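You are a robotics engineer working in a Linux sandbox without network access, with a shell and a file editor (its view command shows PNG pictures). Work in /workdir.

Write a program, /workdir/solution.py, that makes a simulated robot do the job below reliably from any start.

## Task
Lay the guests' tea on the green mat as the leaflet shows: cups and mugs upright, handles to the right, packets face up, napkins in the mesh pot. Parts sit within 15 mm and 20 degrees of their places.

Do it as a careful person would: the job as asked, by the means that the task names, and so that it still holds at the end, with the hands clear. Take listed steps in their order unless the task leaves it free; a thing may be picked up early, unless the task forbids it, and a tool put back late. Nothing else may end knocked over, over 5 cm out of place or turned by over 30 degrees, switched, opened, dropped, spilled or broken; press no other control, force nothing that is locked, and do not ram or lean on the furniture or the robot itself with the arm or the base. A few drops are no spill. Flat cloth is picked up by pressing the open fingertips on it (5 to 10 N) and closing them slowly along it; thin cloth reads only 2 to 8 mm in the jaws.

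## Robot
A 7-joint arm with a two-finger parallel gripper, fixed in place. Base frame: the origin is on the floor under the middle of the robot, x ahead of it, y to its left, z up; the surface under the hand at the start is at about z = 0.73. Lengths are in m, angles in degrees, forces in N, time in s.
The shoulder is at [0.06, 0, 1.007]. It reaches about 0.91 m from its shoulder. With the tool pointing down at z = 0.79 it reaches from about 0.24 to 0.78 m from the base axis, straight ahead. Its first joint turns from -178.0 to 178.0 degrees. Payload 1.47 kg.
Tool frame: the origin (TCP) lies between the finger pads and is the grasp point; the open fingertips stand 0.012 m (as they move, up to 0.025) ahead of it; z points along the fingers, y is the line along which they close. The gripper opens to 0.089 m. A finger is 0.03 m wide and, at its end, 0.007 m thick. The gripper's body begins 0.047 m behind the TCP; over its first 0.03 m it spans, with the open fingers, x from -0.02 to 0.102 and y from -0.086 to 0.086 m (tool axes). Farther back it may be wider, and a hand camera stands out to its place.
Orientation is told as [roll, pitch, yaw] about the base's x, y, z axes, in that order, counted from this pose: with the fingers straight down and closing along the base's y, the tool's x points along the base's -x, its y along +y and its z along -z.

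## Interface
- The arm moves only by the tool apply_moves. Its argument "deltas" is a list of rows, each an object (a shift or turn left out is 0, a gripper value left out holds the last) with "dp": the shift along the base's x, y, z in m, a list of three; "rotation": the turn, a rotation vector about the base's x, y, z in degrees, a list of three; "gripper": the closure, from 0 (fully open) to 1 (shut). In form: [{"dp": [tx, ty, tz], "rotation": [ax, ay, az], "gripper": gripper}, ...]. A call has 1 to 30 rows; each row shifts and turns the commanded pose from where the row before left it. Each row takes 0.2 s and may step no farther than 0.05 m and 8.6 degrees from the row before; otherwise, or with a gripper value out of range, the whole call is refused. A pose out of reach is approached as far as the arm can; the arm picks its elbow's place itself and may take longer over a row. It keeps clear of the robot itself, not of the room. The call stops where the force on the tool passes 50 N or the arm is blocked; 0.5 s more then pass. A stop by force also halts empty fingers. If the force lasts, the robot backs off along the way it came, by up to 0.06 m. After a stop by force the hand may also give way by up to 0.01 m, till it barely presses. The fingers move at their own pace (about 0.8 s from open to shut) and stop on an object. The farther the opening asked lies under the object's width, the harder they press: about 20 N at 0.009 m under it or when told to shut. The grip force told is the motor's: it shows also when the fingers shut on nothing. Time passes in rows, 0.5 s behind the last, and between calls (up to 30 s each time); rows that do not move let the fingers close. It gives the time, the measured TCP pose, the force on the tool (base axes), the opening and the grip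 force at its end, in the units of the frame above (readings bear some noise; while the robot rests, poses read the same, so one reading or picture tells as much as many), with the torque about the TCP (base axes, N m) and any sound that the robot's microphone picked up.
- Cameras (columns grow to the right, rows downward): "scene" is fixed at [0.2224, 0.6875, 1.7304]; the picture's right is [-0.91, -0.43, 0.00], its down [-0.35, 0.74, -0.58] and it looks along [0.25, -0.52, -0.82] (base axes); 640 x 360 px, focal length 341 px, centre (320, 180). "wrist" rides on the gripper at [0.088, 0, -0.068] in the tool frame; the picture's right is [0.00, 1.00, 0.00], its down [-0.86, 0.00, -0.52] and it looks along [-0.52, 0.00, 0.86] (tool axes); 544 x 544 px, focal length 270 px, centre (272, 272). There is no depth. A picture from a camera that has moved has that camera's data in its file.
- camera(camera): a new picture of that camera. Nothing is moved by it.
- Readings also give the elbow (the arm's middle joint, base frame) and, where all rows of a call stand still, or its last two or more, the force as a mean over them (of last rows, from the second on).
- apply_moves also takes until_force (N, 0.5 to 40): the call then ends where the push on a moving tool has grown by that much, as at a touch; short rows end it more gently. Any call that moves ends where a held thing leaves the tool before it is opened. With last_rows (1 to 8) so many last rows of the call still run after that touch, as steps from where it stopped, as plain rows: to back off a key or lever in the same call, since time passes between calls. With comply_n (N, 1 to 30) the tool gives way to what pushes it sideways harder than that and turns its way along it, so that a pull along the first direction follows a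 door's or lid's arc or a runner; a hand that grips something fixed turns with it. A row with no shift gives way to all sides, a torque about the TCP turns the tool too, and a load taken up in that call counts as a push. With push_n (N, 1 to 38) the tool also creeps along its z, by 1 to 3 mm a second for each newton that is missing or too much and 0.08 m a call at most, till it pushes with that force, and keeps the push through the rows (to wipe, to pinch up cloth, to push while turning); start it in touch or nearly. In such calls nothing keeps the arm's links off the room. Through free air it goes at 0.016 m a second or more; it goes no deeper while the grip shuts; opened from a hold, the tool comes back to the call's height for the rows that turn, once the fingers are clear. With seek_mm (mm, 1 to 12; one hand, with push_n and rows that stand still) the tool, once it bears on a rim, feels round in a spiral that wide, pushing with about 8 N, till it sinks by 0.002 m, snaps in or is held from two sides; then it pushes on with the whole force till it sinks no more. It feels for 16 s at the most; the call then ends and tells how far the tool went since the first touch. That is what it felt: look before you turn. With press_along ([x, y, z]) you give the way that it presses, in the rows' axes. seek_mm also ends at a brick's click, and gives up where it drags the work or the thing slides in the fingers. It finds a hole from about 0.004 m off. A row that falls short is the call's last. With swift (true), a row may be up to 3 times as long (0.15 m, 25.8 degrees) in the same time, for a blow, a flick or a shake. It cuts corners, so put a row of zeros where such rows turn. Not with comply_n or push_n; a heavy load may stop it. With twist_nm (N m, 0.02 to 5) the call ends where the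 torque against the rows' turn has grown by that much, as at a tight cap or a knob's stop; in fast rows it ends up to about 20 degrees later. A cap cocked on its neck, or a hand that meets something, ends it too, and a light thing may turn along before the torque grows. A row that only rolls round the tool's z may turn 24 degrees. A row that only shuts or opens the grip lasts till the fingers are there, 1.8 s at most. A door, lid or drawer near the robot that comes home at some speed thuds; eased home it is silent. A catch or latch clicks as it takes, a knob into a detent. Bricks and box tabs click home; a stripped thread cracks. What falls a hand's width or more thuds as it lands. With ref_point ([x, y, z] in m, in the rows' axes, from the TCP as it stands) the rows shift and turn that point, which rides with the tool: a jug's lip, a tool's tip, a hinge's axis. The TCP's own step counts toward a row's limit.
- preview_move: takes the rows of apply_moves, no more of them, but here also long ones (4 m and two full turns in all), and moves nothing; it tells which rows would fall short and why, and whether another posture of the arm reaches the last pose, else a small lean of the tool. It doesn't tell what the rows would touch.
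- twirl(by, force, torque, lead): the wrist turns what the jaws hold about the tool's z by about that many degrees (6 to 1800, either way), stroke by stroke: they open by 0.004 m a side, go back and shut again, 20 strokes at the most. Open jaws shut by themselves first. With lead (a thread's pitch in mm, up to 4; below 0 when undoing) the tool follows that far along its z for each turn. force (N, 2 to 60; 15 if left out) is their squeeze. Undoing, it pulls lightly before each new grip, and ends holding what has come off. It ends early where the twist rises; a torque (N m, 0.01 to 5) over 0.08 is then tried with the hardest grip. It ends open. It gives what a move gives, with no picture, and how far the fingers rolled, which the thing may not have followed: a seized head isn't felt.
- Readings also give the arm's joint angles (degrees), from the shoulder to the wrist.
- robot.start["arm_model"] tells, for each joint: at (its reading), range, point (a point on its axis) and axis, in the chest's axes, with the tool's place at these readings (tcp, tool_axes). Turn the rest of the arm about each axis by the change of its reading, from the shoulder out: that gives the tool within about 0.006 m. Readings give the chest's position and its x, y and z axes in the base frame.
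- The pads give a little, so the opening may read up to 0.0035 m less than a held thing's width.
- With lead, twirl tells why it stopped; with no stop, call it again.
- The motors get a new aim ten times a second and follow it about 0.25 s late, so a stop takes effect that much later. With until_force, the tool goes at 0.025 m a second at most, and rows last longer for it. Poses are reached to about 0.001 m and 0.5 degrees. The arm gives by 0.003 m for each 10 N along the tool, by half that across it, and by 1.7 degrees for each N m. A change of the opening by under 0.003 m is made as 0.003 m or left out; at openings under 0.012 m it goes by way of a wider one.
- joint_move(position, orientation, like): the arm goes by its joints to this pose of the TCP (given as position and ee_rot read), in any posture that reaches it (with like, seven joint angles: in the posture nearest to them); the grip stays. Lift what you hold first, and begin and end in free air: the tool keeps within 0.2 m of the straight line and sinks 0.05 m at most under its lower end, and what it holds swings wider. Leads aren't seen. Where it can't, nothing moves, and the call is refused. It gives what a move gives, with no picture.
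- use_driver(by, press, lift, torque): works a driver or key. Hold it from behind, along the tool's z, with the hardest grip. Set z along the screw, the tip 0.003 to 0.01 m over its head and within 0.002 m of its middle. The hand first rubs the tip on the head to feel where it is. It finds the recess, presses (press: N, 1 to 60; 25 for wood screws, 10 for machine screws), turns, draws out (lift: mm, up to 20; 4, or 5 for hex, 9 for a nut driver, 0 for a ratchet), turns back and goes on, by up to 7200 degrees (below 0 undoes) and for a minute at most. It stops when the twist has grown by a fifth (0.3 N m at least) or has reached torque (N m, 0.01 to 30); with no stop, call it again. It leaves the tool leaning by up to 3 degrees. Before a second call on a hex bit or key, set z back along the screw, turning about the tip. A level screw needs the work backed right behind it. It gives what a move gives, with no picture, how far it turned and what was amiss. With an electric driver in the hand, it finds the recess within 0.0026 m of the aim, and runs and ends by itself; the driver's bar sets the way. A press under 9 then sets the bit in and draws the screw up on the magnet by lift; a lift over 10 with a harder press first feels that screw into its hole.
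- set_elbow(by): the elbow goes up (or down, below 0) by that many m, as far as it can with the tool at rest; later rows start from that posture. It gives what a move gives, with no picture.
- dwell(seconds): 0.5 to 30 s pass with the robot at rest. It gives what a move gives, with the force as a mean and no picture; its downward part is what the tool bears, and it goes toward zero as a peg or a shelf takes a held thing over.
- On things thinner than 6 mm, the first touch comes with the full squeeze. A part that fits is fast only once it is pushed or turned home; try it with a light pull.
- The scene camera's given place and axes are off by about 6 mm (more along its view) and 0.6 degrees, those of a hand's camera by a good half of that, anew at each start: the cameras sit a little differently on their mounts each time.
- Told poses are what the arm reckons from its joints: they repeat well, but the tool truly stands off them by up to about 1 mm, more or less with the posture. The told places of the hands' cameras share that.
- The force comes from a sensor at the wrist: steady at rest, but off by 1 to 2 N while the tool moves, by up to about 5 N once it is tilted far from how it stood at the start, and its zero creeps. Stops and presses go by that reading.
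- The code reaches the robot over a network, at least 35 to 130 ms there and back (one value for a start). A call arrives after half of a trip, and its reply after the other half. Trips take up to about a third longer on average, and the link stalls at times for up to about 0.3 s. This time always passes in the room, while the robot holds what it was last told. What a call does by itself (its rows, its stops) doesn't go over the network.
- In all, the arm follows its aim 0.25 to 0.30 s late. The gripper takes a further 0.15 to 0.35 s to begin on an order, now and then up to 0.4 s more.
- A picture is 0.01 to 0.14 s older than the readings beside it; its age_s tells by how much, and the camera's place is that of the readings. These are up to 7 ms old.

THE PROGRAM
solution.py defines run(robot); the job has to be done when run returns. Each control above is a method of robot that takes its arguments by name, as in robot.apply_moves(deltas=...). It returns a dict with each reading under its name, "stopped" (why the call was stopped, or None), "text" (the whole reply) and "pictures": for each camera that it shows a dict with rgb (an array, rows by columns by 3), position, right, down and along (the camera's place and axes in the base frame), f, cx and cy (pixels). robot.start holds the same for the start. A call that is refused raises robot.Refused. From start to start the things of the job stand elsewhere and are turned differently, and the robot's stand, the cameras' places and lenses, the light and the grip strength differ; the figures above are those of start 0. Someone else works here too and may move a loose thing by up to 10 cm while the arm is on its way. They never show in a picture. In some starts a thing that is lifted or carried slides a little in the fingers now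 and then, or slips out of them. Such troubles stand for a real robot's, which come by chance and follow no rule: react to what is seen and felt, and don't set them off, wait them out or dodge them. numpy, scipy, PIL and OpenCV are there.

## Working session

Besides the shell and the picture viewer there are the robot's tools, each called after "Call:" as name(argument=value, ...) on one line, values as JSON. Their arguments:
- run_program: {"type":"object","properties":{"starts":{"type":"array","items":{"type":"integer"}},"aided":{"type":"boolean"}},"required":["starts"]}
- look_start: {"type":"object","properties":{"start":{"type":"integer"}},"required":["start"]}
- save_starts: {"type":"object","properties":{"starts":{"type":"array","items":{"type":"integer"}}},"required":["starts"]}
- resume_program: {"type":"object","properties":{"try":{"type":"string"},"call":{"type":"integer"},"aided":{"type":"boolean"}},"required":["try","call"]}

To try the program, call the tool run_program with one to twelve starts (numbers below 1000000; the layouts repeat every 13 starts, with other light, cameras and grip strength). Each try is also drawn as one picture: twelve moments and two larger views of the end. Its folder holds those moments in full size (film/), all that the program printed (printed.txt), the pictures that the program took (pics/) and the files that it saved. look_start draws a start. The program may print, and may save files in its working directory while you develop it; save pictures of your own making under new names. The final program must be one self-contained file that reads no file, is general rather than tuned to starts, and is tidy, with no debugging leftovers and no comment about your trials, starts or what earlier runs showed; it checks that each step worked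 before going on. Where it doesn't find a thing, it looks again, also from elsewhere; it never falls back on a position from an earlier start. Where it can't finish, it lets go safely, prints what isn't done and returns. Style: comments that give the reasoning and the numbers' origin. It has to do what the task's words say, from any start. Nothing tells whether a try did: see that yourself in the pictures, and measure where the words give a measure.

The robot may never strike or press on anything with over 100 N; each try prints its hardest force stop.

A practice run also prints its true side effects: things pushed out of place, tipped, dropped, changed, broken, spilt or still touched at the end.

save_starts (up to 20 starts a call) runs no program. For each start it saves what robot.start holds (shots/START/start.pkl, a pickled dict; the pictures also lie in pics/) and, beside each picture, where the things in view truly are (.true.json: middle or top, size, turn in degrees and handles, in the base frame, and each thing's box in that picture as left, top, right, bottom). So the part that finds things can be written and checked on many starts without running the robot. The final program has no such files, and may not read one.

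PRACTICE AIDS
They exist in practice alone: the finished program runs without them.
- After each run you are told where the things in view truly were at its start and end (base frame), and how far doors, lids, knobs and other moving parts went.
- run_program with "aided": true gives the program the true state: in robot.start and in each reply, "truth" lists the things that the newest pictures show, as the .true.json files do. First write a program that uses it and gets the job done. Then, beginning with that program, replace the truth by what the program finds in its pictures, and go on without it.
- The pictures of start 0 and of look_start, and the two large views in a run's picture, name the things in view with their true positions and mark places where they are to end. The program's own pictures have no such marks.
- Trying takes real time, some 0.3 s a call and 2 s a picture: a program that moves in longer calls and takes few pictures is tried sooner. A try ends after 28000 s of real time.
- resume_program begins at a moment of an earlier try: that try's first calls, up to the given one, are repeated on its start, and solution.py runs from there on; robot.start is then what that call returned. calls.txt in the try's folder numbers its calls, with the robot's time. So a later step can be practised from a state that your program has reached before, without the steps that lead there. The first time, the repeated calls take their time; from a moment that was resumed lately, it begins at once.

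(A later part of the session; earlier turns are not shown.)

View /workdir/view/s.png

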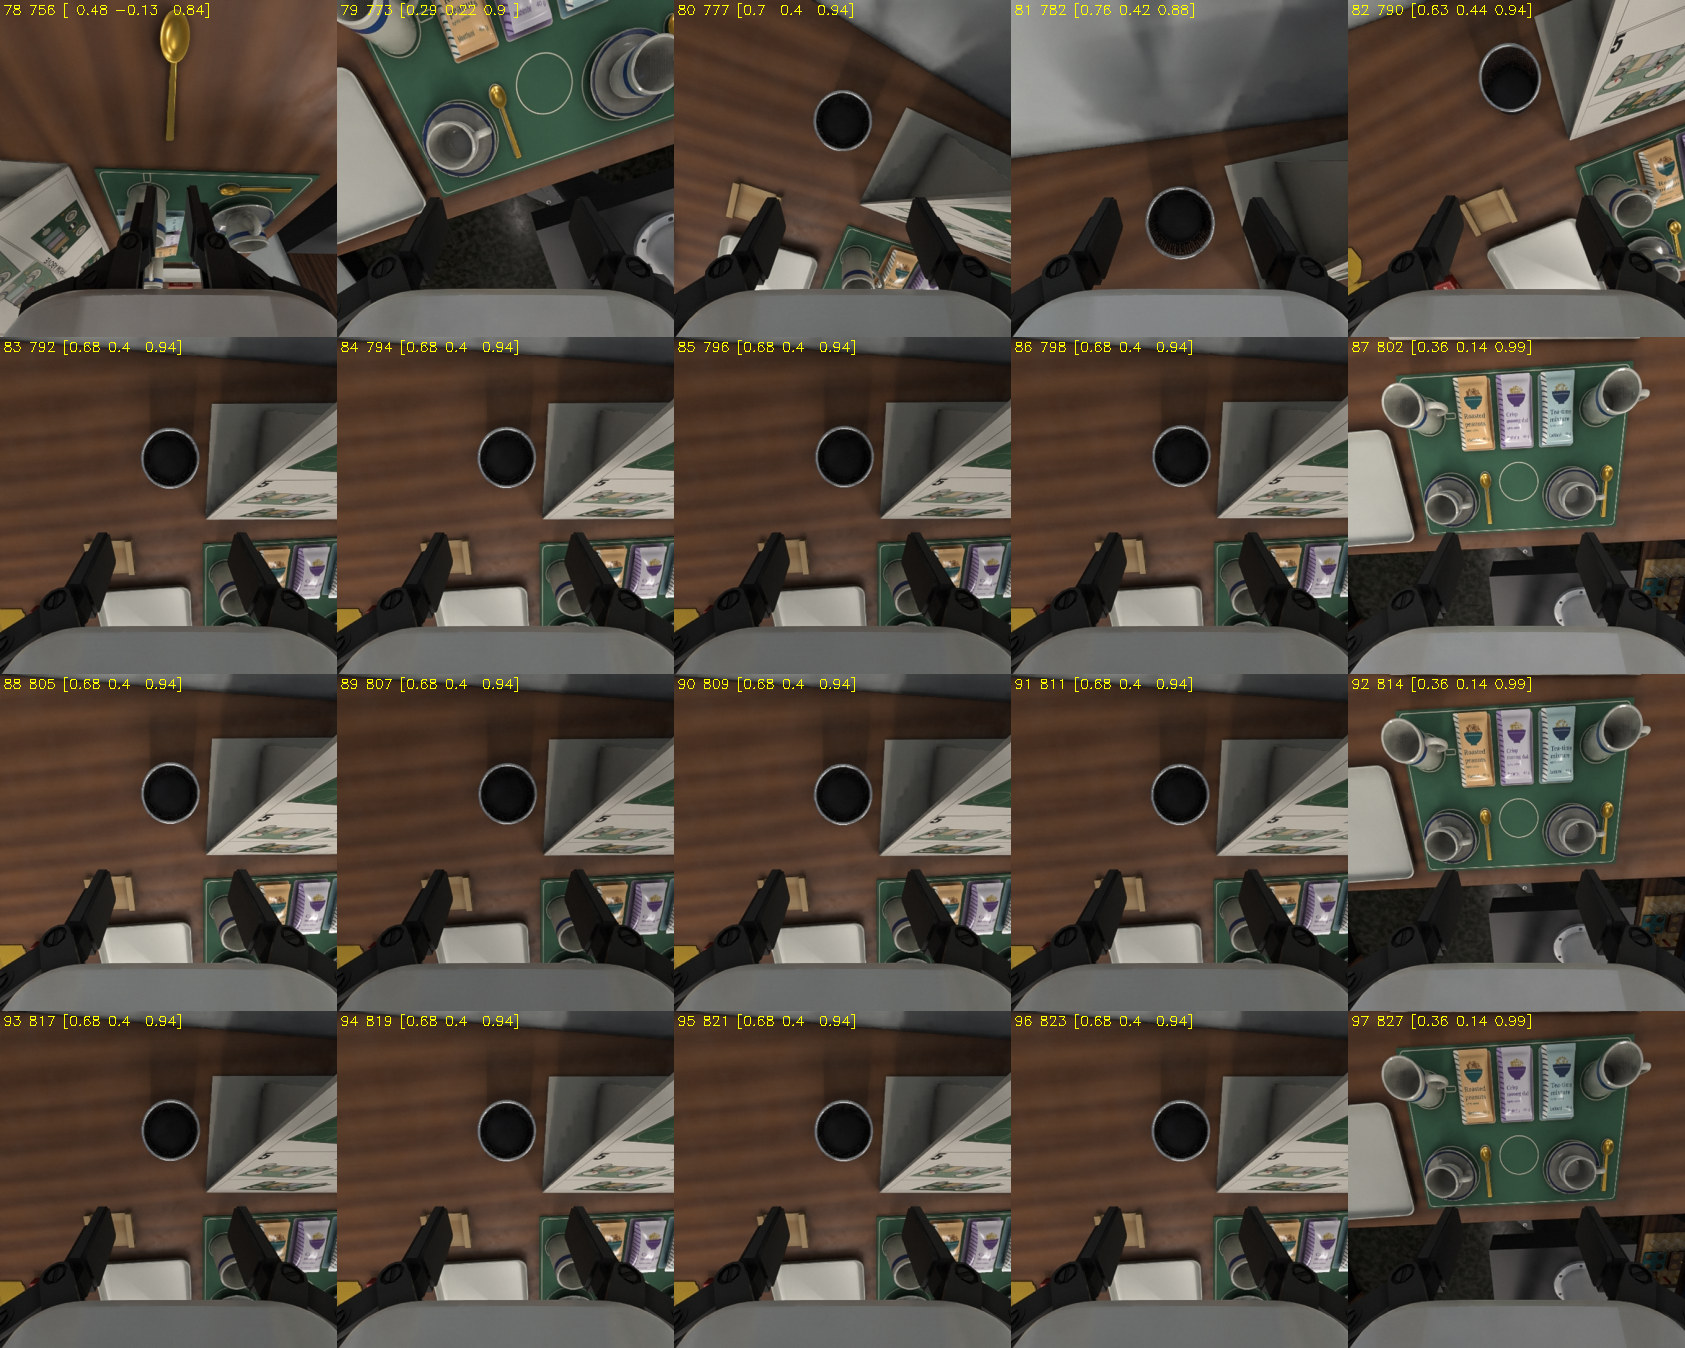

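```bash
cd /workdir && cat dev/mock.py; sed -n '722,745p' runs/030_start95/calls.txt | tr '\n' ';'; cat dev/why.py; cat dev/t13.py | head -40
```

```text
# kinematic mock: python3 dev/mock.py [-v] [-j seed] layouts...
import sys,time,warnings,os,copy; sys.path.insert(0,'/workdir/dev'); warnings.simplefilter('ignore')
from data import *
import core
class Fake:
    Refused=RuntimeError
    def __init__(s,st):
        s.start=st; s.K=Kinematics(st); s.q=np.array(st['joint angles'],float); s.aim=pose_of(st); s.w=OPEN; s.obj=0; s.rows=s.calls=0; s.min6=99; s.max3=0
    def rep(s):
        s.calls+=1; p=s.K.forward(s.q[None])[0][0]
        return {'position':p[:3,3].tolist(),'ee_rot':Rotation.from_matrix((p@inverse(TOLD_ZERO))[:3,:3]).as_euler('xyz',degrees=True).tolist(),'joint angles':s.q.tolist(),'grip_width':s.w,'grasp_force':0,'stopped':None}
    def step(s):
        for _ in range(4):
            t,p,a=s.K.forward(s.q[None]); t,p,a=t[0],p[0],a[0]
            e=np.r_[s.aim[:3,3]-t[:3,3],.25*Rotation.from_matrix(s.aim[:3,:3]@t[:3,:3].T).as_rotvec()]
            J=np.hstack([np.cross(a,t[:3,3]-p),.25*a]).T
            s.q=np.clip(s.q+np.clip(np.degrees(J.T@np.linalg.solve(J@J.T+1e-4*np.eye(6),e)),-10,10),s.K.low-6,s.K.high+6)
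        s.min6=min(s.min6,s.q[5]); s.max3=max(s.max3,abs(s.q[2]))
    def apply_moves(s,deltas,until_force=None,**k):
        assert 1<=len(deltas)<=30
        for r in deltas:
            s.rows+=1
            if 'gripper' in r: s.w=max(OPEN*(1-r['gripper']),s.obj); continue
            assert norm(np.array(r['dp']))<.05 and norm(np.array(r.setdefault('rotation',[0,0,0])))<8.6,r
            a=turn(r['rotation'],1.)@s.aim; a[:3,3]=s.aim[:3,3]+r['dp']; s.aim=a; s.step()
        return s.rep()
    def set_elbow(s,by): s.q=s.K.refine(s.aim[None],s.q[None],12)[0][0]; return s.rep()
    def joint_move(s,position,orientation,like):
        s.aim=pose_of({'position':position,'ee_rot':orientation}); s.q=s.K.refine(s.aim[None],np.array([like]),12)[0][0]; return s.rep()
core.print=print
V='-v' in sys.argv
def uv(j,p): q=inverse(j.room.mat)@p; return '(%.2f %.2f %.0f)'%(*q[:2,3],bearing(q[:,0]) if abs(q[2,0])<.5 else bearing(-q[:,2]))
class Mock(Job):
    def survey(s):
        c='/tmp/room_%s.pkl'%s.d[-2:]
        mat,S=survey(s.d,[0,4,5,6,7,8])
        s.room=Room(mat); s.planner=Planner(s.arm,s.room); s.home=viewing(mat[:3,3],bearing(mat[:,0]),0,.4); s.arm.change_posture(s.home)
        r=s.room
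        if os.path.exists(c):
            r.fixtures,r.votes,ps=pickle.load(open(c,'rb')); r._measure()
            for p,(i,q) in zip(r.parts,ps): p.shape,p.pose,p.lost=p.shapes[i],q,False
        else:
            s.real=True; s.map_room(S); s.real=False
            pickle.dump((r.fixtures,r.votes,[(p.shapes.index(p.shape),p.pose) for p in r.parts]),open(c,'wb'))
        s.log=[]; s.pics=0
        if s.rng is not None:
            for p in r.parts:
                if s.rng.random()<.5: s.jump(p)
    def jump(s,p):
        r=s.room
        for _ in range(50):
            a=s.rng.uniform(0,360); d=s.rng.uniform(.04,.1); q=shift(*(d*turn(Z,a)[:3,0]))@p.pose@turn(Z,s.rng.uniform(-25,25))
            pts=apply(q,p.shape.balls[:,:3])
            if min(x.distance(pts).min() for x in r.solids(p))>.01 and r.lookup(r.top.astype(float),pts).min()>.9 and norm(q[:2,3])<.8 and (p.name in('cup','mug') or r.lookup(r.free,pts).min()>0): s.wipe(p); p.pose=q; return
    def wipe(s,p): pass
    def touch(s,goal,force):
        if not s.held and force<=2.5: goal=shift(z=.005 if force==2 else .008)@goal; Job.touch(s,goal,force); return True
        return Job.touch(s,goal,force)
    def draw_near(s,p):
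        a=uv(s,p.pose); r=Job.draw_near(s,p)
        if r: s.log.append('DRAW %s %s -> %s %s'%(p.name,a,uv(s,p.pose),s.arm.joints.round())); core.print('draw')
        return r
    real=False
    def recover(s): core.print('mishap',str(sys.exc_info()[1])); Job.recover(s)
    def shoot(s): s.pics+=1
    def finds(s,part,shot,points):
        if s.real: return Job.finds(s,part,shot,points)
        return [(1,part.shape,part.pose)]
    def shows(s,*a): return True
    def face_down(s,*a): return False
    def seize(s,part,grips,hand):
        s.robot.obj=grips.width; Job.seize(s,part,grips,hand); s.robot.obj=0; s.wipe(part)
        q=s.arm.joints
        s.log.append('%s%d %s lean%.0f'%(part.name[:6],(part.shapes+[part.shape]).index(part.shape),uv(s,part.pose),np.degrees(np.arccos(-hand[2,2])))+(' q%s'%q.round().astype(int).tolist() if V else ''))
    def drive(s,path):
        if s.held:
            P=s.held[0]; B=apply(np.array(path)@inverse(s.held[2]),P.shape.balls[:,:3])[...,2].min(axis=1)-s.room.table
            s.carry=' h %.0f/%.0f/%.0f n%d'%(1e3*B[:8].max(),1e3*B.mean(),1e3*B.max(),len(B)); s.H+=B.tolist(); s.H0.append(B[:8].max())
            s.tracks.append((P.name,(np.array(path)@inverse(s.held[2]))[:,:3,3],B))
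        Job.drive(s,path)
    H=[];H0=[];tracks=[]
    def deliver(s,t):
        Job.deliver(s,t); s.log[-1]+=' -> '+uv(s,t)+s.carry+(' q%s'%s.arm.joints.round().astype(int).tolist() if V else '')
_note=Room.note; Room.note=lambda s,shot: shot is None or _note(s,shot)
def one(d,seed=None):
    msgs=[]; core.print=lambda *a:msgs.append(' '.join(a))
    f=Fake(start(d)); j=Mock(f); j.d=d; j.rng=None if seed is None else np.random.default_rng(seed*100+int(d[-2:])); t=time.time()
    try: msgs+=j.work()
    except Mishap as e: msgs.append('FATAL %s'%e)
    from collections import Counter
    print('L%d seed %s grips %d pics %d rows %d calls %d min6 %.0f max3 %.0f h0 %.0f h %.0f/%.0f t %.0f'%(int(d[-2:])%13,seed,len(j.log),j.pics,f.rows,f.calls,f.min6,f.max3,1e3*np.mean(j.H0),1e3*np.mean(j.H),1e3*np.percentile(j.H,90),time.time()-t),dict(Counter(msgs)),[p.name+uv(j,p.pose) for p in j.room.parts if not p.within(*PASSABLE)],flush=True)
    if V: print('\n'.join('   '+l for l in j.log))
    im=np.zeros((500,800,3),np.uint8); im[:]=(40,40,40); r=j.room
    def px(p): q=apply(inverse(r.mat),np.atleast_2d(p)); return np.column_stack([480-q[:,1]*700,330-q[:,0]*700]).astype(np.int32)
    for c in px(r.cells[r.top]): cv2.circle(im,tuple(c.tolist()),1,(40,60,90),-1)
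    for c in px(r.cells[r.top&(r.free==0)]): cv2.circle(im,tuple(c.tolist()),1,(110,110,110),-1)
    for so in r.solids():
        if so.reach<.5: cv2.polylines(im,[cv2.convexHull(px(skin(so)[:,:3]))],True,(255,255,255),1)
    for n,T,B in j.tracks:
        q=px(T)
        for a,b,h in zip(q,q[1:],B[1:]): cv2.line(im,tuple(a.tolist()),tuple(b.tolist()),(0,255,0) if h<.04 else (0,255,255) if h<.07 else (0,128,255) if h<.1 else (0,0,255),1)
    cv2.imwrite('/tmp/track%d.png'%(int(d[-2:])%13),im)
    return j
if __name__=='__main__':
    a=[x for x in sys.argv[1:] if x!='-v']; seed=None
    if a and a[0]=='-j': seed=int(a[1]); a=a[2:]
    for d in SURVEYS:
        if not a or str(int(d[-2:])%13) in a: one(d,seed)
722 1395.6 s set_elbow;723 1395.6 s camera;724 1399.0 s apply_moves;725 1401.0 s apply_moves;726 1402.4 s apply_moves;727 1405.3 s apply_moves;728 1406.5 s apply_moves;729 1409.5 s apply_moves;730 1412.9 s apply_moves;731 1413.0 s camera;732 1416.0 s apply_moves;733 1416.1 s camera;734 1422.6 s apply_moves;735 1422.7 s camera;736 1429.1 s apply_moves;737 1429.2 s camera;738 1435.8 s apply_moves;739 1435.9 s camera;740 1444.3 s apply_moves;741 1447.1 s apply_moves;742 1447.1 s camera;743 1450.6 s apply_moves;744 1453.4 s apply_moves;745 1453.5 s camera;import sys; sys.path.insert(0,'/workdir/dev')
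from mock import *
def prep(L,upto):
    d=[d for d in SURVEYS if int(d[-2:])%13==L][0]; j=Mock(Fake(start(d))); j.d=d; j.rng=None; j.survey()
    for p in j.room.parts[:upto]: j.wipe(p); p.shape=p.shapes[0]; p.pose=p.target()
    return j
def why(j,p,g=None,pose=None):
    g=g or p.shape.grips; H=(p.pose if pose is None else pose)@g.hands; K=j.arm.kinematics; r=j.room
    q,hit=K.solve(H); q2,hit2=K.solve(g.backed(H,HOVER))
    f=carried(H,np.vstack([finger_balls(g.opening),knuckle_balls(g.opening)])); b=np.hstack([carried(H,BODY_BALLS),K.wrist_balls(q)])
    c=j.planner.strain(H,g.opening,p,g); gf=r.gap(f,p); gb=r.gap(b,p); fl=r.headroom(b)[0]
    print(p.name,uv(j,p.pose),'base',p.pose[:2,3].round(3),'reach',hit.sum(),'hover',(hit&hit2).sum(),'finite',np.isfinite(c).sum(),'of',len(H))
    for i in np.flatnonzero(hit)[np.argsort(c[hit],kind='stable')][:int(os.environ.get('N',6))]:
        print('  ',g.hands[i][:3,3].round(3),'yaw %.0f dir %s'%(yaw_of(g.hands[i]),H[i][:3,2].round(2)),q[i].round().astype(int),hit2[i],'f %.3f b %.3f fl %.3f c %.2f'%(gf[i],gb[i],fl[i],c[i]))
if __name__=='__main__':
    for a in sys.argv[1:]:
        L,i=map(int,a.split(':')); j=prep(L,i); print('L',L,end=' '); why(j,j.room.parts[i])
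import sys; sys.path.insert(0,'/workdir/dev')
from mock import *
np.set_printoptions(precision=3,suppress=True,linewidth=200)
for d in SURVEYS:
  if str(int(d[-2:])%13) in sys.argv[1:]:
    j=Mock(Fake(start(d))); j.d=d; j.rng=None; j.survey()
    for p in j.room.parts:
        if p.name!='spoon': continue
        p.shape=FACE_DOWN
        g,q,_=p.shape.tipping
        st,c=j.planner.stations(p)
        print(d[-2:],uv(j,p.pose),'stations',len(st),c[:3],'picks',j.planner.picks(p,g))
        print('  tip',j.planner.transfer(p,g,st@q,c) is not None if len(st) else None)
print([(np.degrees(np.arccos(-(q@h)[2,2])).round(),(q@h)[:3,3],(q@h)[:3,0]) for h in g.hands])
```

```bash
cd /workdir && cat build.sh && wc -l src/*.py && cat src/3_pictures.py
```

```text
#!/bin/bash
cd /workdir
cat src/[0-9]*.py > core.py
if [ "$1" = dev ]; then shift; cat core.py dev/wrap.py $(for f in "$@"; do echo dev/$f.py; done) > solution.py; else cp core.py solution.py; fi
python3 -m py_compile solution.py && wc -l solution.py
   152 src/1_geometry.py
   221 src/2_arm.py
   132 src/3_pictures.py
   141 src/4_finding.py
   393 src/5_things.py
   135 src/6_room.py
   352 src/7_planning.py
   490 src/8_job.py
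  2016 total

# ---------------------------------------------------------------------------- pictures

# Colours are given as lightness, red over green, and green over blue. All are logarithms, which
# turns a camera's brightness and tint into offsets; white paper is about (0, 0, 0).
TO_COLOUR = np.array([[1 / 3, 1 / 3, 1 / 3], [1, -1, 0], [0, 1, -1]])
LIGHT, RED, YELLOW = np.eye(3)


class Shot:
    """A picture's colours, with the camera's pose. Pixels that the hand hides are NaN."""

    def __init__(self, picture, hand=None, width=OPEN, mounting=np.eye(4), tint=0.0):
        self.pose = shift(*picture["position"])
        self.pose[:3, :3] = np.column_stack([picture["right"], picture["down"], picture["along"]])
        self.pose = self.pose @ mounting
        self.focal, self.centre = picture["f"], np.array([picture["cx"], picture["cy"]]) - 0.5
        # A slight blur and 6 added counts keep down the grain.
        smooth = cv2.GaussianBlur(picture["rgb"].astype(np.float32), (0, 0), 0.7) + 6
        self.colours = (np.log(smooth) @ TO_COLOUR.T - tint).astype(np.float32)
        if hand is not None:
            hidden = np.zeros(self.colours.shape[:2], np.uint8)
            corners = np.array(list(itertools.product((-1, 1), repeat=3)))
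            for balls, side in itertools.product((finger_balls(width), knuckle_balls(width)), (-1, 1)):
                balls = balls[balls[:, 1] * side > 0]
                points = (balls[:, None, :3] + (balls[:, None, 3:] + 0.001) * corners).reshape(-1, 3)
                cv2.fillConvexPoly(hidden, cv2.convexHull(self.pixels(apply(hand, points)).astype(np.int32)), 1)
            hidden[int(0.8 * len(hidden)):] = 1         # the gripper's body fills the lowest fifth
            self.colours[hidden > 0] = np.nan

    def pixels(self, points):
        local = (points - self.pose[:3, 3]) @ self.pose[:3, :3]
        return local[..., :2] * (self.focal / np.maximum(local[..., 2:], 0.005)) + self.centre

    def at(self, pixels):
        """The colours at an array (n, m, 2) of pixels, NaN where they are not seen."""
        pixels = pixels.astype(np.float32)
        return np.concatenate([cv2.remap(self.colours, pixels[first:first + 30000], None, cv2.INTER_LINEAR,
                                         borderValue=(np.nan,) * 3) for first in range(0, len(pixels), 30000)])

    def sample(self, points):
        return self.at(self.pixels(points))


def ramp(values, low, high):
    return np.clip((values - low) / (high - low), 0, 1)


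def grid(centre, half_x, half_y, step):
    """A level grid (n, m, 3) of points in the frame of a pose."""
    x, y = np.meshgrid(*(np.arange(-round(half / step), round(half / step) + 1) * step
                         for half in (half_x, half_y)), indexing="ij")
    return apply(centre, np.stack([x, y, 0 * x], axis=-1))


# ---------------------------------------------------------------------------- the mat

# What is printed on the mat, in its frame, measured in close pictures.
MAT_HALF, MAT_THICKNESS = (0.155, 0.210), 0.004
MAT_BORDER = (0.151, 0.206)
FIELDS = {"orange": (0.082, 0.075), "purple": (0.082, 0.0), "blue": (0.082, -0.075)}
MUG_PLACES = (0.085, 0.166), (0.085, -0.152)
SAUCER_PLACES = (-0.075, 0.141), (-0.075, -0.105)
SPOON_PLACES = (-0.0755, 0.068), (-0.0755, -0.178)
POT_PLACE = (-0.045, 0.0)
MAT_COLOUR = np.array([-1.03, -0.42, 0.19])
MAT_RINGS = ([(place, 0.033) for place in MUG_PLACES] + [(place, 0.056) for place in SAUCER_PLACES]
             + [(POT_PLACE, 0.040)])


def find_mat(shot, height):
    """The mat's pose to about a grid step, and a score up to 1.

    It is a green rectangle with the three fields as a gap in its far half.
    """
    step = 0.005
    points = grid(shift(0.25, 0, height), 0.95, 1.1, step)
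    _, red, yellow = np.moveaxis(np.nan_to_num(shot.sample(points)), -1, 0)
    greenness = ramp((np.minimum(-red, yellow) - red) / 2, 0.05, 0.2) * (yellow > 0)
    best = (0.0, None)
    for yaw in range(-180, 180, 3):
        x, y, _ = np.moveaxis(grid(turn(Z, -yaw), 0.3, 0.3, step), -1, 0)
        beyond = np.maximum(np.abs(x) - MAT_HALF[0], np.abs(y) - MAT_HALF[1])
        pattern = np.where(beyond < 0, 1.0, np.where(beyond < 0.025, -1.0, 0.0))
        pattern[(np.abs(x - FIELDS["purple"][0]) < 0.061) & (np.abs(y) < 0.107)] = -1
        scores = cv2.filter2D(greenness, -1, pattern / (pattern > 0).sum())
        if scores.max() > best[0]:
            best = scores.max(), shift(*points[np.unravel_index(scores.argmax(), scores.shape)]) @ turn(Z, yaw)
    return best


def calibrate(shots, mat, mounted=False):
    """Fits the mat's pose, and unless that is known the hand camera's mounting, to the printed lines.

    Returns both, and the share of the lines that lie within a pixel of where they should.
    """
    lines = [polygon(rectangle(*MAT_BORDER), 0.008)]
    lines += [polygon(circle(radius) + (*place, 0), 0.008) for place, radius in MAT_RINGS]
    points, tangents = (np.vstack(column) for column in zip(*lines))
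    told = [shot.pose for shot in shots]

    def unpack(values):
        return shift(*values[:3]) @ mat @ turn(Z, values[3]), nudge(values[4:])

    def project(values, points):
        pose, mounting = unpack(values)
        for shot, camera in zip(shots, told):
            shot.pose = camera @ mounting
        return np.array([shot.pixels(apply(pose, points)) for shot in shots])

    # How far each value may be off: the mat roughly found, the mounting as the interface says.
    doubt = np.array([0.02, 0.02, 0.003, 5, 0.004, 0.004, 0.01, 0.5, 0.5, 0.5])
    if mounted:
        doubt[[2, 4, 5, 6, 7, 8, 9]] /= 100
    values = np.zeros(10)
    for reach in (12, 8, 4, 3, 3):
        pixels = project(values, points)
        across = unit(project(values, points + 0.001 * tangents) - pixels)[..., ::-1] * (1, -1)
        steps = np.arange(-reach - 2, reach + 2.1, 0.25)
        light = np.array([shot.at(start[:, None] + way[:, None] * steps[:, None])[..., 0]
                          for shot, start, way in zip(shots, pixels, across)])
        ridge = np.nan_to_num(light[..., 8:-8] - np.maximum(light[..., :-16], light[..., 16:]))
        ridge = ndimage.gaussian_filter1d(ridge, 2)
        seen = ridge.max(axis=-1) > 0.1
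        found = pixels + across * steps[8:-8][ridge.argmax(axis=-1)][..., None]

        def misses(values):
            return np.r_[((project(values, points) - found) * across).sum(axis=-1)[seen], 0.5 * values / doubt]

        values = optimize.least_squares(misses, values, x_scale=doubt, loss="cauchy", f_scale=reach / 6).x
    good = (np.abs(misses(values)[:-10]) < 1).sum()
    return *unpack(values), good / np.isfinite(light).all(axis=-1).sum()
```

```bash
cd /workdir && cat src/8_job.py
```

```text
# ---------------------------------------------------------------------------- the job

TABLE = 0.73                        # as the interface tells it; the calibration refines it
# Places in the mat's frame whose pictures cover the table within reach, and a second such round.
ROUNDS = ([(0, -0.36), (0.3, -0.36), (0.28, 0), (0.3, 0.4), (0, 0.4)],
          [(0, 0.65), (0.25, 0.6), (0.15, 0.25), (-0.05, 0), (0.15, -0.25), (0.1, -0.5)])


class Job:
    def __init__(self, robot):
        self.robot, self.arm = robot, Arm(robot)
        self.mounting, self.tint = np.eye(4), 0.0
        self.room = self.planner = self.home = None
        self.held = None            # (part, grips, hand pose in its frame) while the jaws hold it

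    # ---- the first look round

    def picture(self):
        return self.robot.camera(camera="wrist")["pictures"]["wrist"], self.arm.pose, self.arm.width

    def shoot(self):
        return Shot(*self.picture(), self.mounting, self.tint)

    def set_up(self):
        """Finds the mat and calibrates the hand camera on it. Returns a picture of it."""
        arm, height = self.arm, TABLE + MAT_THICKNESS
        # Nothing on the table is higher than the leaflet's 0.27 m.
        arm.go(shift(z=max(0, height + 0.35 - arm.pose[2, 3])) @ arm.pose)
        # If it is not where the scene camera suggests, the hand camera looks all round.
        _, suggested = find_mat(Shot(self.robot.start["pictures"]["scene"]), height)
        for guess in [suggested] + [turn(Z, yaw) @ shift(0.48, 0, height) for yaw in (0, 45, 90, -45, -90)]:
            if not arm.kinematics.solve(viewing(guess[:3, 3], bearing(guess[:, 0]), 0, 0.4)[None])[1][0]:
                continue
            arm.change_posture(viewing(guess[:3, 3], bearing(guess[:, 0]), 0, 0.4))
            pictures = [self.picture()]
            score, mat = find_mat(Shot(*pictures[0]), height)
            if score < 0.55:
                continue
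            # Views from opposite sides tell an error of the camera's mounting from one of the mat's place.
            for yaw, slope in ((80, -25), (0, 0), (-80, 25)):
                arm.go(viewing((mat @ shift(-0.02))[:3, 3], bearing(mat[:, 0]) + yaw, slope, 0.27))
                pictures.append(self.picture())
            arm.go(shift(z=height + 0.32 - arm.aim[2, 3]) @ arm.aim)
            mat, mounting, quality = calibrate([Shot(*picture) for picture in pictures], mat)
            if quality > 0.5:
                colours = [Shot(*picture, mounting).sample(grid(mat, 0.14, 0.19, 0.005)) for picture in pictures]
                self.mounting, self.tint = mounting, np.nanmedian(colours, axis=(0, 1, 2)) - MAT_COLOUR
                self.room, self.home = Room(mat), viewing(mat[:3, 3], bearing(mat[:, 0]), 0, 0.4)
                self.planner = Planner(arm, self.room)
                return Shot(*pictures[0], self.mounting, self.tint)
        raise Mishap("the mat was not found")

    def sweep(self, places):
        """Pictures of the places (in the mat's frame) from above everything on the table."""
        shots = []
        for place in places:
            point = (self.room.mat @ shift(*place))[:3, 3]
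            yaw, slopes = bearing(point - self.arm.kinematics.shoulder), np.arange(0, 41, 10)
            hands = np.array([viewing(point, yaw, slope, 0.4 / np.cos(np.radians(slope))) for slope in slopes])
            if self.reach(hands[cheapest(slopes / 30 + self.planner.strain(hands, OPEN), 5)]):
                shots.append(self.shoot())
        return shots

    def survey(self):
        """Finds the leaflet, the wall, the bare table and the parts."""
        shots = [self.set_up()]
        for places in ROUNDS:
            shots += self.sweep(places)
            if self.map_room(shots):
                return
        raise Mishap("the leaflet was not found, so no way is known to be free")

    def map_room(self, shots):
        room = self.room
        finds = search(LEAFLET, shots, room.cells.reshape(-1, 3), bearing(room.mat[:, 0]) + np.arange(-45, 46, 1.5))
        if not finds or finds[0][0] < LEAFLET.trust:
            return False
        room.fixtures += [solid.moved(finds[0][1]) for solid in LEAFLET.solids]
        for shot in shots:
            room.note(shot)
        room.add_wall()
        self.assign(room.parts, shots)
        # Of two alike, the one nearer to the mat is taken first.
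        for first, second in zip(room.parts, room.parts[1:]):
            twins = first.name == second.name and not second.lost
            if twins and apart(second.pose, room.mat) < apart(first.pose, room.mat):
                first.shape, first.pose, second.shape, second.pose = second.shape, second.pose, first.shape, first.pose
        # Now that the parts are known, they can be told from what else lies on the table.
        room.votes[:] = 0
        for shot in shots:
            room.note(shot)
        return True

    def assign(self, parts, shots):
        """Gives the lost parts the best finds, anywhere on the table, that are not some other part."""
        room = self.room
        points = room.cells[ndimage.binary_dilation(room.top, iterations=3)]
        points = points[norm(points - self.arm.kinematics.shoulder) < 1.0]
        kinds = {part.name: part for part in parts}
        finds = [find for part in kinds.values() for shot in shots for find in self.finds(part, shot, points)]
        for _, shape, pose in sorted(finds, key=lambda find: -find[0]):
            part = next((part for part in parts if part.lost and part.name == shape.name), None)
            if part and not room.clashes(part, shape, pose):
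                part.shape, part.pose, part.lost = shape, pose, False

    # ---- looking at one part

    def finds(self, part, shot, points):
        """Trusted finds (score, shape, pose) of the part among the points."""
        room, eye = self.room, shot.pose[:3, 3]
        points = points[unit(eye - points)[:, 2] > 0.6]
        points = points[~room.hidden(eye, points, room.fixtures)]
        points[:, 2] = room.surface(points)
        in_base = np.zeros(len(points), bool)
        if part.base is not None and not part.base.lost:
            in_base = norm((points - part.base.pose[:3, 3])[:, :2]) < 0.027
            points[in_base, 2] = part.target()[2, 3]
        finds = []
        for shape in part.shapes:
            # The napkins stand nowhere but in the pot.
            for score, pose in search(shape, [shot], points[in_base] if shape is NAPKINS[0] else points):
                # Where another part is known to be, the clearly better match counts.
                rivals = [polish(other.shape, [shot], other.pose)[0] for other in room.clashes(part, shape, pose)]
                if score > shape.trust and score > max(rivals, default=0) + 0.05:
                    finds.append((score, shape, pose))
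        return finds

    def view(self, point, distance, part=None, avoid=()):
        if self.arm.width < OPEN - 0.005:
            self.arm.grip(OPEN)
        self.unwind()
        if not self.reach(self.planner.views(point, distance, part, avoid)):
            raise Mishap("no view of it can be reached")
        return self.shoot()

    def hunt(self, part):
        """Searches the whole table for a lost part, beginning where it was last seen."""
        points = apply(self.room.mat, [(*place, 0) for places in ROUNDS for place in places])
        if part.pose is not None:
            points = points[np.argsort(norm(points - part.pose[:3, 3]))]
        for point in points:
            with contextlib.suppress(Mishap):
                self.assign([part], [self.view(point, 0.33)])
                if not part.lost:
                    return
        raise Mishap("it is nowhere to be seen")

    def update(self, part, shot, span):
        """Takes the best find of the part within the span from where it was. False if there is none."""
        before = part.pose
        finds = self.finds(part, shot, grid(shift(*before[:3, 3]), span, span, 0.003).reshape(-1, 3))
        if finds:
            _, part.shape, part.pose = max(finds, key=lambda find: find[0] - 0.3 * apart(find[2], before))
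            if apart(part.pose, before) > 0.015:
                part.tried = []
        return bool(finds)

    def look(self, part):
        """Finds the part anew from right above it, or else from other sides and farther off."""
        if part.lost:
            self.hunt(part)
        room, used = self.room, []
        for distance in (0.25, 0.25, 0.3, 0.36, 0.42):
            aimed = part.pose
            shot = self.view(aimed[:3, 3] + part.shape.height / 2 * Z, distance, part, used)
            self.follow_mat(shot)
            if not self.update(part, shot, 0.55 * distance):
                used.append(shot.pose[:3, 3])
                continue
            # Its neighbours may have been pushed.
            for other in room.found():
                near = other is not part and apart(other.pose, part.pose) < 0.2
                if near and self.still_there(other, shot, 0.004) is False:
                    self.update(other, shot, 0.1)
            room.note(shot)
            if apart(part.pose, aimed) < 0.04:
                if part.shape in SPOON and self.face_down(part, shot):
                    part.shape = FACE_DOWN
                return
        part.lost = True
        raise Mishap("it is not to be seen")

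    def face_down(self, spoon, shot):
        """Whether the spoon has turned over. A doubt is settled from close by."""
        if rim_light(shot, spoon.pose) > 0.03:
            return False
        return rim_light(self.view(apply(spoon.pose, bowl_outline(0, 4)).mean(axis=0), 0.15, spoon), spoon.pose) < -0.06

    def follow_mat(self, shot):
        """If the picture does not show the mat where it was, finds it anew from high above."""
        room = self.room
        if self.shows(shot, MAT, room.mat, room.solids(), 0.004) is False:
            shots = [self.view(room.mat[:3, 3], 0.36)]
            # The things on it spoil its outline, so the place where it was is tried too.
            guesses = room.mat, find_mat(shots[0], room.mat[2, 3])[1]
            fits = [calibrate(copy.deepcopy(shots), guess, True) for guess in guesses]
            mat, _, quality = max(fits, key=lambda fit: fit[2])
            if quality > 0.3 and unlikeness(mat, room.mat) > 0.003:
                room.move_mat(mat)

    def still_there(self, part, shot, leeway):
        return self.shows(shot, part.shape, part.pose, self.room.solids(part) + part.solids()[:1], leeway)

    def shows(self, shot, shape, pose, solids, leeway):
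        """Whether the marks that the solids leave in sight show the shape at the pose. None if none are in sight."""
        eye, marks = shot.pose[:3, 3], []
        for mark in shape.round_marks + shape.marks:
            points = apply(pose, mark.probes)
            hidden = self.room.hidden(eye, points + 0.008 * unit(eye - points), solids)
            plain = (np.isfinite(shot.sample(points)[..., 0]) & ~hidden).all(axis=0)
            if plain.mean() > 0.3:
                marks.append(Mark(mark.probes[:, plain], mark.test))
        if not marks:
            return None
        # The tray and the spoon rest raise a part by up to 10 mm.
        for rise in (0, 0.005, 0.01):
            score, seen = polish(shape, [shot], shift(z=rise) @ pose, marks)
            if score > 0.55 and unlikeness(shift(z=-rise) @ seen, pose) < leeway:
                return True
        return False

    # ---- moving the hand

    def drive(self, path):
        stopped = self.arm.follow(path)
        if stopped:
            raise Mishap(f"the arm stopped ({stopped})")

    def reach(self, goals):
        """Goes to the first of the goals to which there is a free way. False if there is none."""
        for goal in goals:
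            path = self.planner.route(goal, self.held)
            if path is not None:
                self.drive(path)
                return True
        return False

    def travel(self, goal):
        if not self.reach([goal]):
            raise Mishap("there is no free way")

    def touch(self, goal, force):
        """Goes on in rows of 2 mm, so that a contact stays gentle. True if it met one."""
        start = self.arm.aim
        way = goal[:3, 3] - start[:3, 3]
        parts = np.linspace(0, 1, int(norm(way) / 0.002) + 2)[1:]
        return bool(self.arm.follow([shift(*part * way) @ start for part in parts], force))

    def approach(self, part, grips, hand):
        """Brings the hand over the part, and makes sure that nobody has moved it meanwhile."""
        part.tried.append(hand)
        self.arm.grip(grips.opening)
        self.travel(grips.backed(part.pose @ hand, HOVER))
        # A view from here may be poor. Once looks from above have twice found it unmoved, they count.
        if len(part.tried) <= 2 and not self.still_there(part, self.shoot(), 0.016):
            raise Mishap("it is no longer where it was")

    def fetch(self, part, grips, hand):
        """Comes in to the part and grips it."""
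        arm, goal = self.arm, part.pose @ hand
        self.approach(part, grips, hand)
        if grips.feel:
            blocked = arm.go(grips.backed(goal, 0.018), 4)
            if not blocked and self.touch(grips.backed(goal, -0.005), 2):
                # The fingertips come forward as they close.
                arm.go(grips.backed(arm.aim, 0.0007 + finger_reach(grips.width) - finger_reach(grips.opening)))
        else:
            blocked = arm.go(grips.backed(goal, 0.012), 4) or self.touch(goal, 4)
            blocked = blocked and norm((arm.pose - goal)[:3, 3]) > 0.004
        if blocked:
            arm.go(grips.backed(goal, HOVER))
            raise Mishap("the fingers met something")
        self.seize(part, grips, hand)

    def seize(self, part, grips, hand):
        # 15 mm under its width gives the full squeeze.
        self.arm.grip(max(0, grips.width - 0.015))
        if not grips.holds(self.arm.width):
            self.arm.grip(grips.opening)
            self.arm.go(grips.backed(self.arm.aim, HOVER))
            raise Mishap("the jaws did not close on it")
        self.held = part, grips, hand

    def deliver(self, target):
        """Carries the held part till its frame is at the target, sets it down and opens a little."""
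        _, grips, hand = self.held
        goal = target @ hand
        if grips.slanted:
            # A pinched saucer hangs down by about 10 degrees, and so lands 4 mm nearer to the hand.
            goal = shift(*0.004 * unit(goal[:2, 2])) @ goal
        self.travel(goal)
        if not grips.holds(self.arm.width):
            raise Mishap("it slipped out")
        if not self.arm.go(shift(z=0.012) @ goal, 3):
            self.touch(shift(z=-0.002 if grips.slanted else -0.012) @ goal, 3)
        # If it has slid in the jaws it lands early, but by no more than the pads' length.
        if (self.arm.pose - goal)[2, 3] > 0.042:
            self.arm.go(shift(z=0.02) @ self.arm.aim)
            raise Mishap("it met something on the way down")
        self.arm.grip(grips.release)
        self.held = None

    def recover(self):
        """After a mishap: puts back what the jaws still hold, and draws the hand up."""
        arm = self.arm
        if self.held:
            part, grips, hand = self.held
            if grips.holds(arm.width):
                try:
                    self.deliver(part.pose)
                except Mishap:
                    self.touch(shift(z=self.room.table - arm.aim[2, 3]) @ arm.aim, 3)
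            if self.held:
                below = arm.pose @ inverse(hand)
                part.pose = shift(*below[:2, 3], self.room.table) @ turn(Z, bearing(below[:, 0]))
            arm.grip(grips.release)
            self.held = None
            arm.go(grips.backed(arm.aim, 0.06), 6)

    def unwind(self):
        """With the upper arm upright, the first and third joint can wind up against each other."""
        arm = self.arm
        if abs(arm.joints[2]) > 60 or abs(arm.joints[4]) > 130 or arm.joints[5] < 10:
            # High over the mat there is room to undo that.
            arm.go(shift(z=max(0, (self.home - arm.aim)[2, 3])) @ arm.aim)
            arm.go(shift(*(self.home - arm.aim)[:3, 3]) @ arm.aim)
            arm.change_posture(self.home)

    # ---- moving a part

    def move(self, part, grips, targets, extra=0.0):
        """Takes the part to the best of the targets. False if there is no way to."""
        plan = self.planner.transfer(part, grips, np.array(targets), extra) if len(targets) else None
        if plan is None:
            return False
        hand, target = plan
        self.fetch(part, grips, hand)
        self.deliver(target)
        part.pose, part.tried = target, []
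        if part.shape.tipping and grips is part.shape.tipping[0]:
            _, quarter, part.shape = part.shape.tipping
            part.pose = target @ inverse(quarter)
            if part.shape.tipping:
                self.tip_again(part)
        self.drive(blend(self.arm.aim, grips.backed(self.arm.aim, 0.06)))
        return True

    def tip_again(self, part):
        """Gives a cup its second quarter turn. In between, the open jaws stay round it so that it cannot roll off."""
        grips, quarter, upright = part.shape.tipping
        part.tried.append(grips.hands[0])
        self.drive(blend(self.arm.aim, part.pose @ grips.hands[0]))
        self.seize(part, grips, grips.hands[0])
        station = part.pose @ turn(Z, 180)
        self.deliver(station @ quarter)
        part.shape, part.pose, part.tried = upright, station, []

    def park(self, part, shun=()):
        """Gets the part to where it is out of the way, and easy to take to its place. False if there is no way to."""
        shape = part.shape
        if shape is NAPKINS[0]:
            # Out of the pot they would not keep standing.
            return False
        part.parked.append(part.pose)

        def carry(grips, outline):
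            poses, costs = self.planner.free_poses(part, outline, range(0, 360, 45), True, shun)
            costs += self.planner.prospects(part, poses)
            # It should not end as it has lain before.
            for before in part.parked:
                costs += [3 * ramp(unlikeness(pose, before), 0.12, 0.04) for pose in poses]
            best = cheapest(costs, 100)
            return self.move(part, grips, poses[best], costs[best])

        # Drawing it nearer is surer than a spare grip, so it gets the first three turns.
        return (carry(shape.grips, shape.balls[:, :3]) or len(part.parked) <= 3 and self.draw_near(part)
                or shape.spare_grips and carry(shape.spare_grips, circle(norm(shape.balls[:, :2]).max(), 0, 16))
                or self.draw_near(part))

    def draw_near(self, part):
        """Presses a fingertip on a flat part that no grip reaches, and draws it toward the robot."""
        plan = part.shape.presses and self.planner.pull(part)
        if not plan:
            return False
        arm, (hand, way) = self.arm, plan
        goal = part.pose @ hand
        self.approach(part, part.shape.presses, hand)
        if not arm.go(shift(z=0.015) @ goal, 4) and self.touch(shift(z=-0.008) @ goal, 2.5):
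            # 4 N is well under what dents soft food.
            arm.drag(way, 4)
            part.pose, part.tried = shift(*(arm.pose - goal)[:2, 3]) @ part.pose, []
        self.drive(blend(arm.aim, shift(z=0.05) @ arm.aim))
        return True

    def make_room(self, part):
        """Parks the nearest of the parts that may keep the hand from the part or from its place."""
        others = self.room.movable(part)
        # One that is laid already is only taken if it is right beside the part.
        costs = [(apart(other.pose, part.pose) + 0.13 if other.laid()
                  else min(apart(other.pose, part.pose), apart(other.pose, part.place)))
                 - other.shape.height + 0.1 * len(other.parked) for other in others]
        return any(costs[index] < 0.2 and self.put_aside(others[index], (part.pose, part.place))
                   for index in cheapest(costs, 3))

    def put_aside(self, part, shun=()):
        """Parks the part, unless a closer look shows that it is in its place after all. False if it cannot."""
        astray = not part.laid()
        self.look(part)
        if astray and part.laid():
            return True
        parked = self.park(part, shun)
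        if parked:
            self.look(part)
        return parked

    def advance(self, part):
        """Makes the next move that the part needs. False if none is possible."""
        shape = part.shape
        if part.last_move():
            # Either end of the napkins may come up.
            for _ in range(1 if shape is part.shapes[0] else 2):
                if self.move(part, *part.last_move()):
                    return True
                part.pose = part.pose @ turn(Z, shape.period)
            return self.park(part)
        grips, quarter, _ = shape.tipping
        stations, costs = self.planner.stations(part)
        # Where it cannot be tipped as it lies, it is first taken to a station as it is.
        ways = [(grips, quarter), (shape.grips, np.eye(4)), (shape.spare_grips, np.eye(4))]
        if shape.rolling and len(part.tried) > 1:
            ways.insert(0, shape.rolling)
        return (any(grips and self.move(part, grips, stations @ change, costs) for grips, change in ways)
                or self.draw_near(part))

    def lay(self, part):
        """Looks at the part and moves it, until it is seen in its place. Returns what hindered that, or None."""
        troubles, checking = [], part.laid()
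        # The longest honest way takes six moves; the rest is for mishaps.
        for attempt in range(20):
            try:
                obstacle = self.room.in_the_way(part)
                if obstacle and self.put_aside(obstacle):
                    continue
                self.look(part)
                if part.within(*(PASSABLE if checking or attempt > 7 else GOOD)):
                    return None
                if self.advance(part):
                    troubles = []
                    continue
                if part.laid():
                    return None
                if not self.make_room(part):
                    raise Mishap("no grip on it can be reached")
            except Mishap as mishap:
                troubles.append(str(mishap))
                self.recover()
                if troubles[-4:] == 4 * troubles[-1:]:
                    break
        return troubles[-1] if troubles else "it would not stay in its place"

    def work(self):
        """Lays the parts in order, then checks them all and lays again any that are off. Returns the failures."""
        self.survey()
        parts = self.room.parts
        failures, due = dict.fromkeys(parts), parts
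        for _ in range(3):
            # A part that is seen pushed from its place comes before all the later ones again.
            for _ in range(2 * len(parts)):
                if due:
                    part = due[0]
                    on_nothing = part.base is not None and not part.base.laid()
                    failures[part] = f"the {part.base.name} for it is not in place" if on_nothing else self.lay(part)
                    due = [other for other in parts if other in due[1:] or not (failures[other] or other.laid())]
            # This view also leaves the hand open and clear of everything.
            shot = self.view(self.room.mat[:3, 3], 0.34)
            self.follow_mat(shot)
            due = [part for part in parts if failures[part] or not self.still_there(part, shot, 0.008)]
            if not due:
                break
        return [f"the {part.name}: {reason}" for part, reason in failures.items() if reason]


def run(robot):
    try:
        failures = Job(robot).work()
    except Mishap as mishap:
        failures = [f"the setting was given up, since {mishap}"]
    for failure in failures:
        print("Not done:", failure)
```

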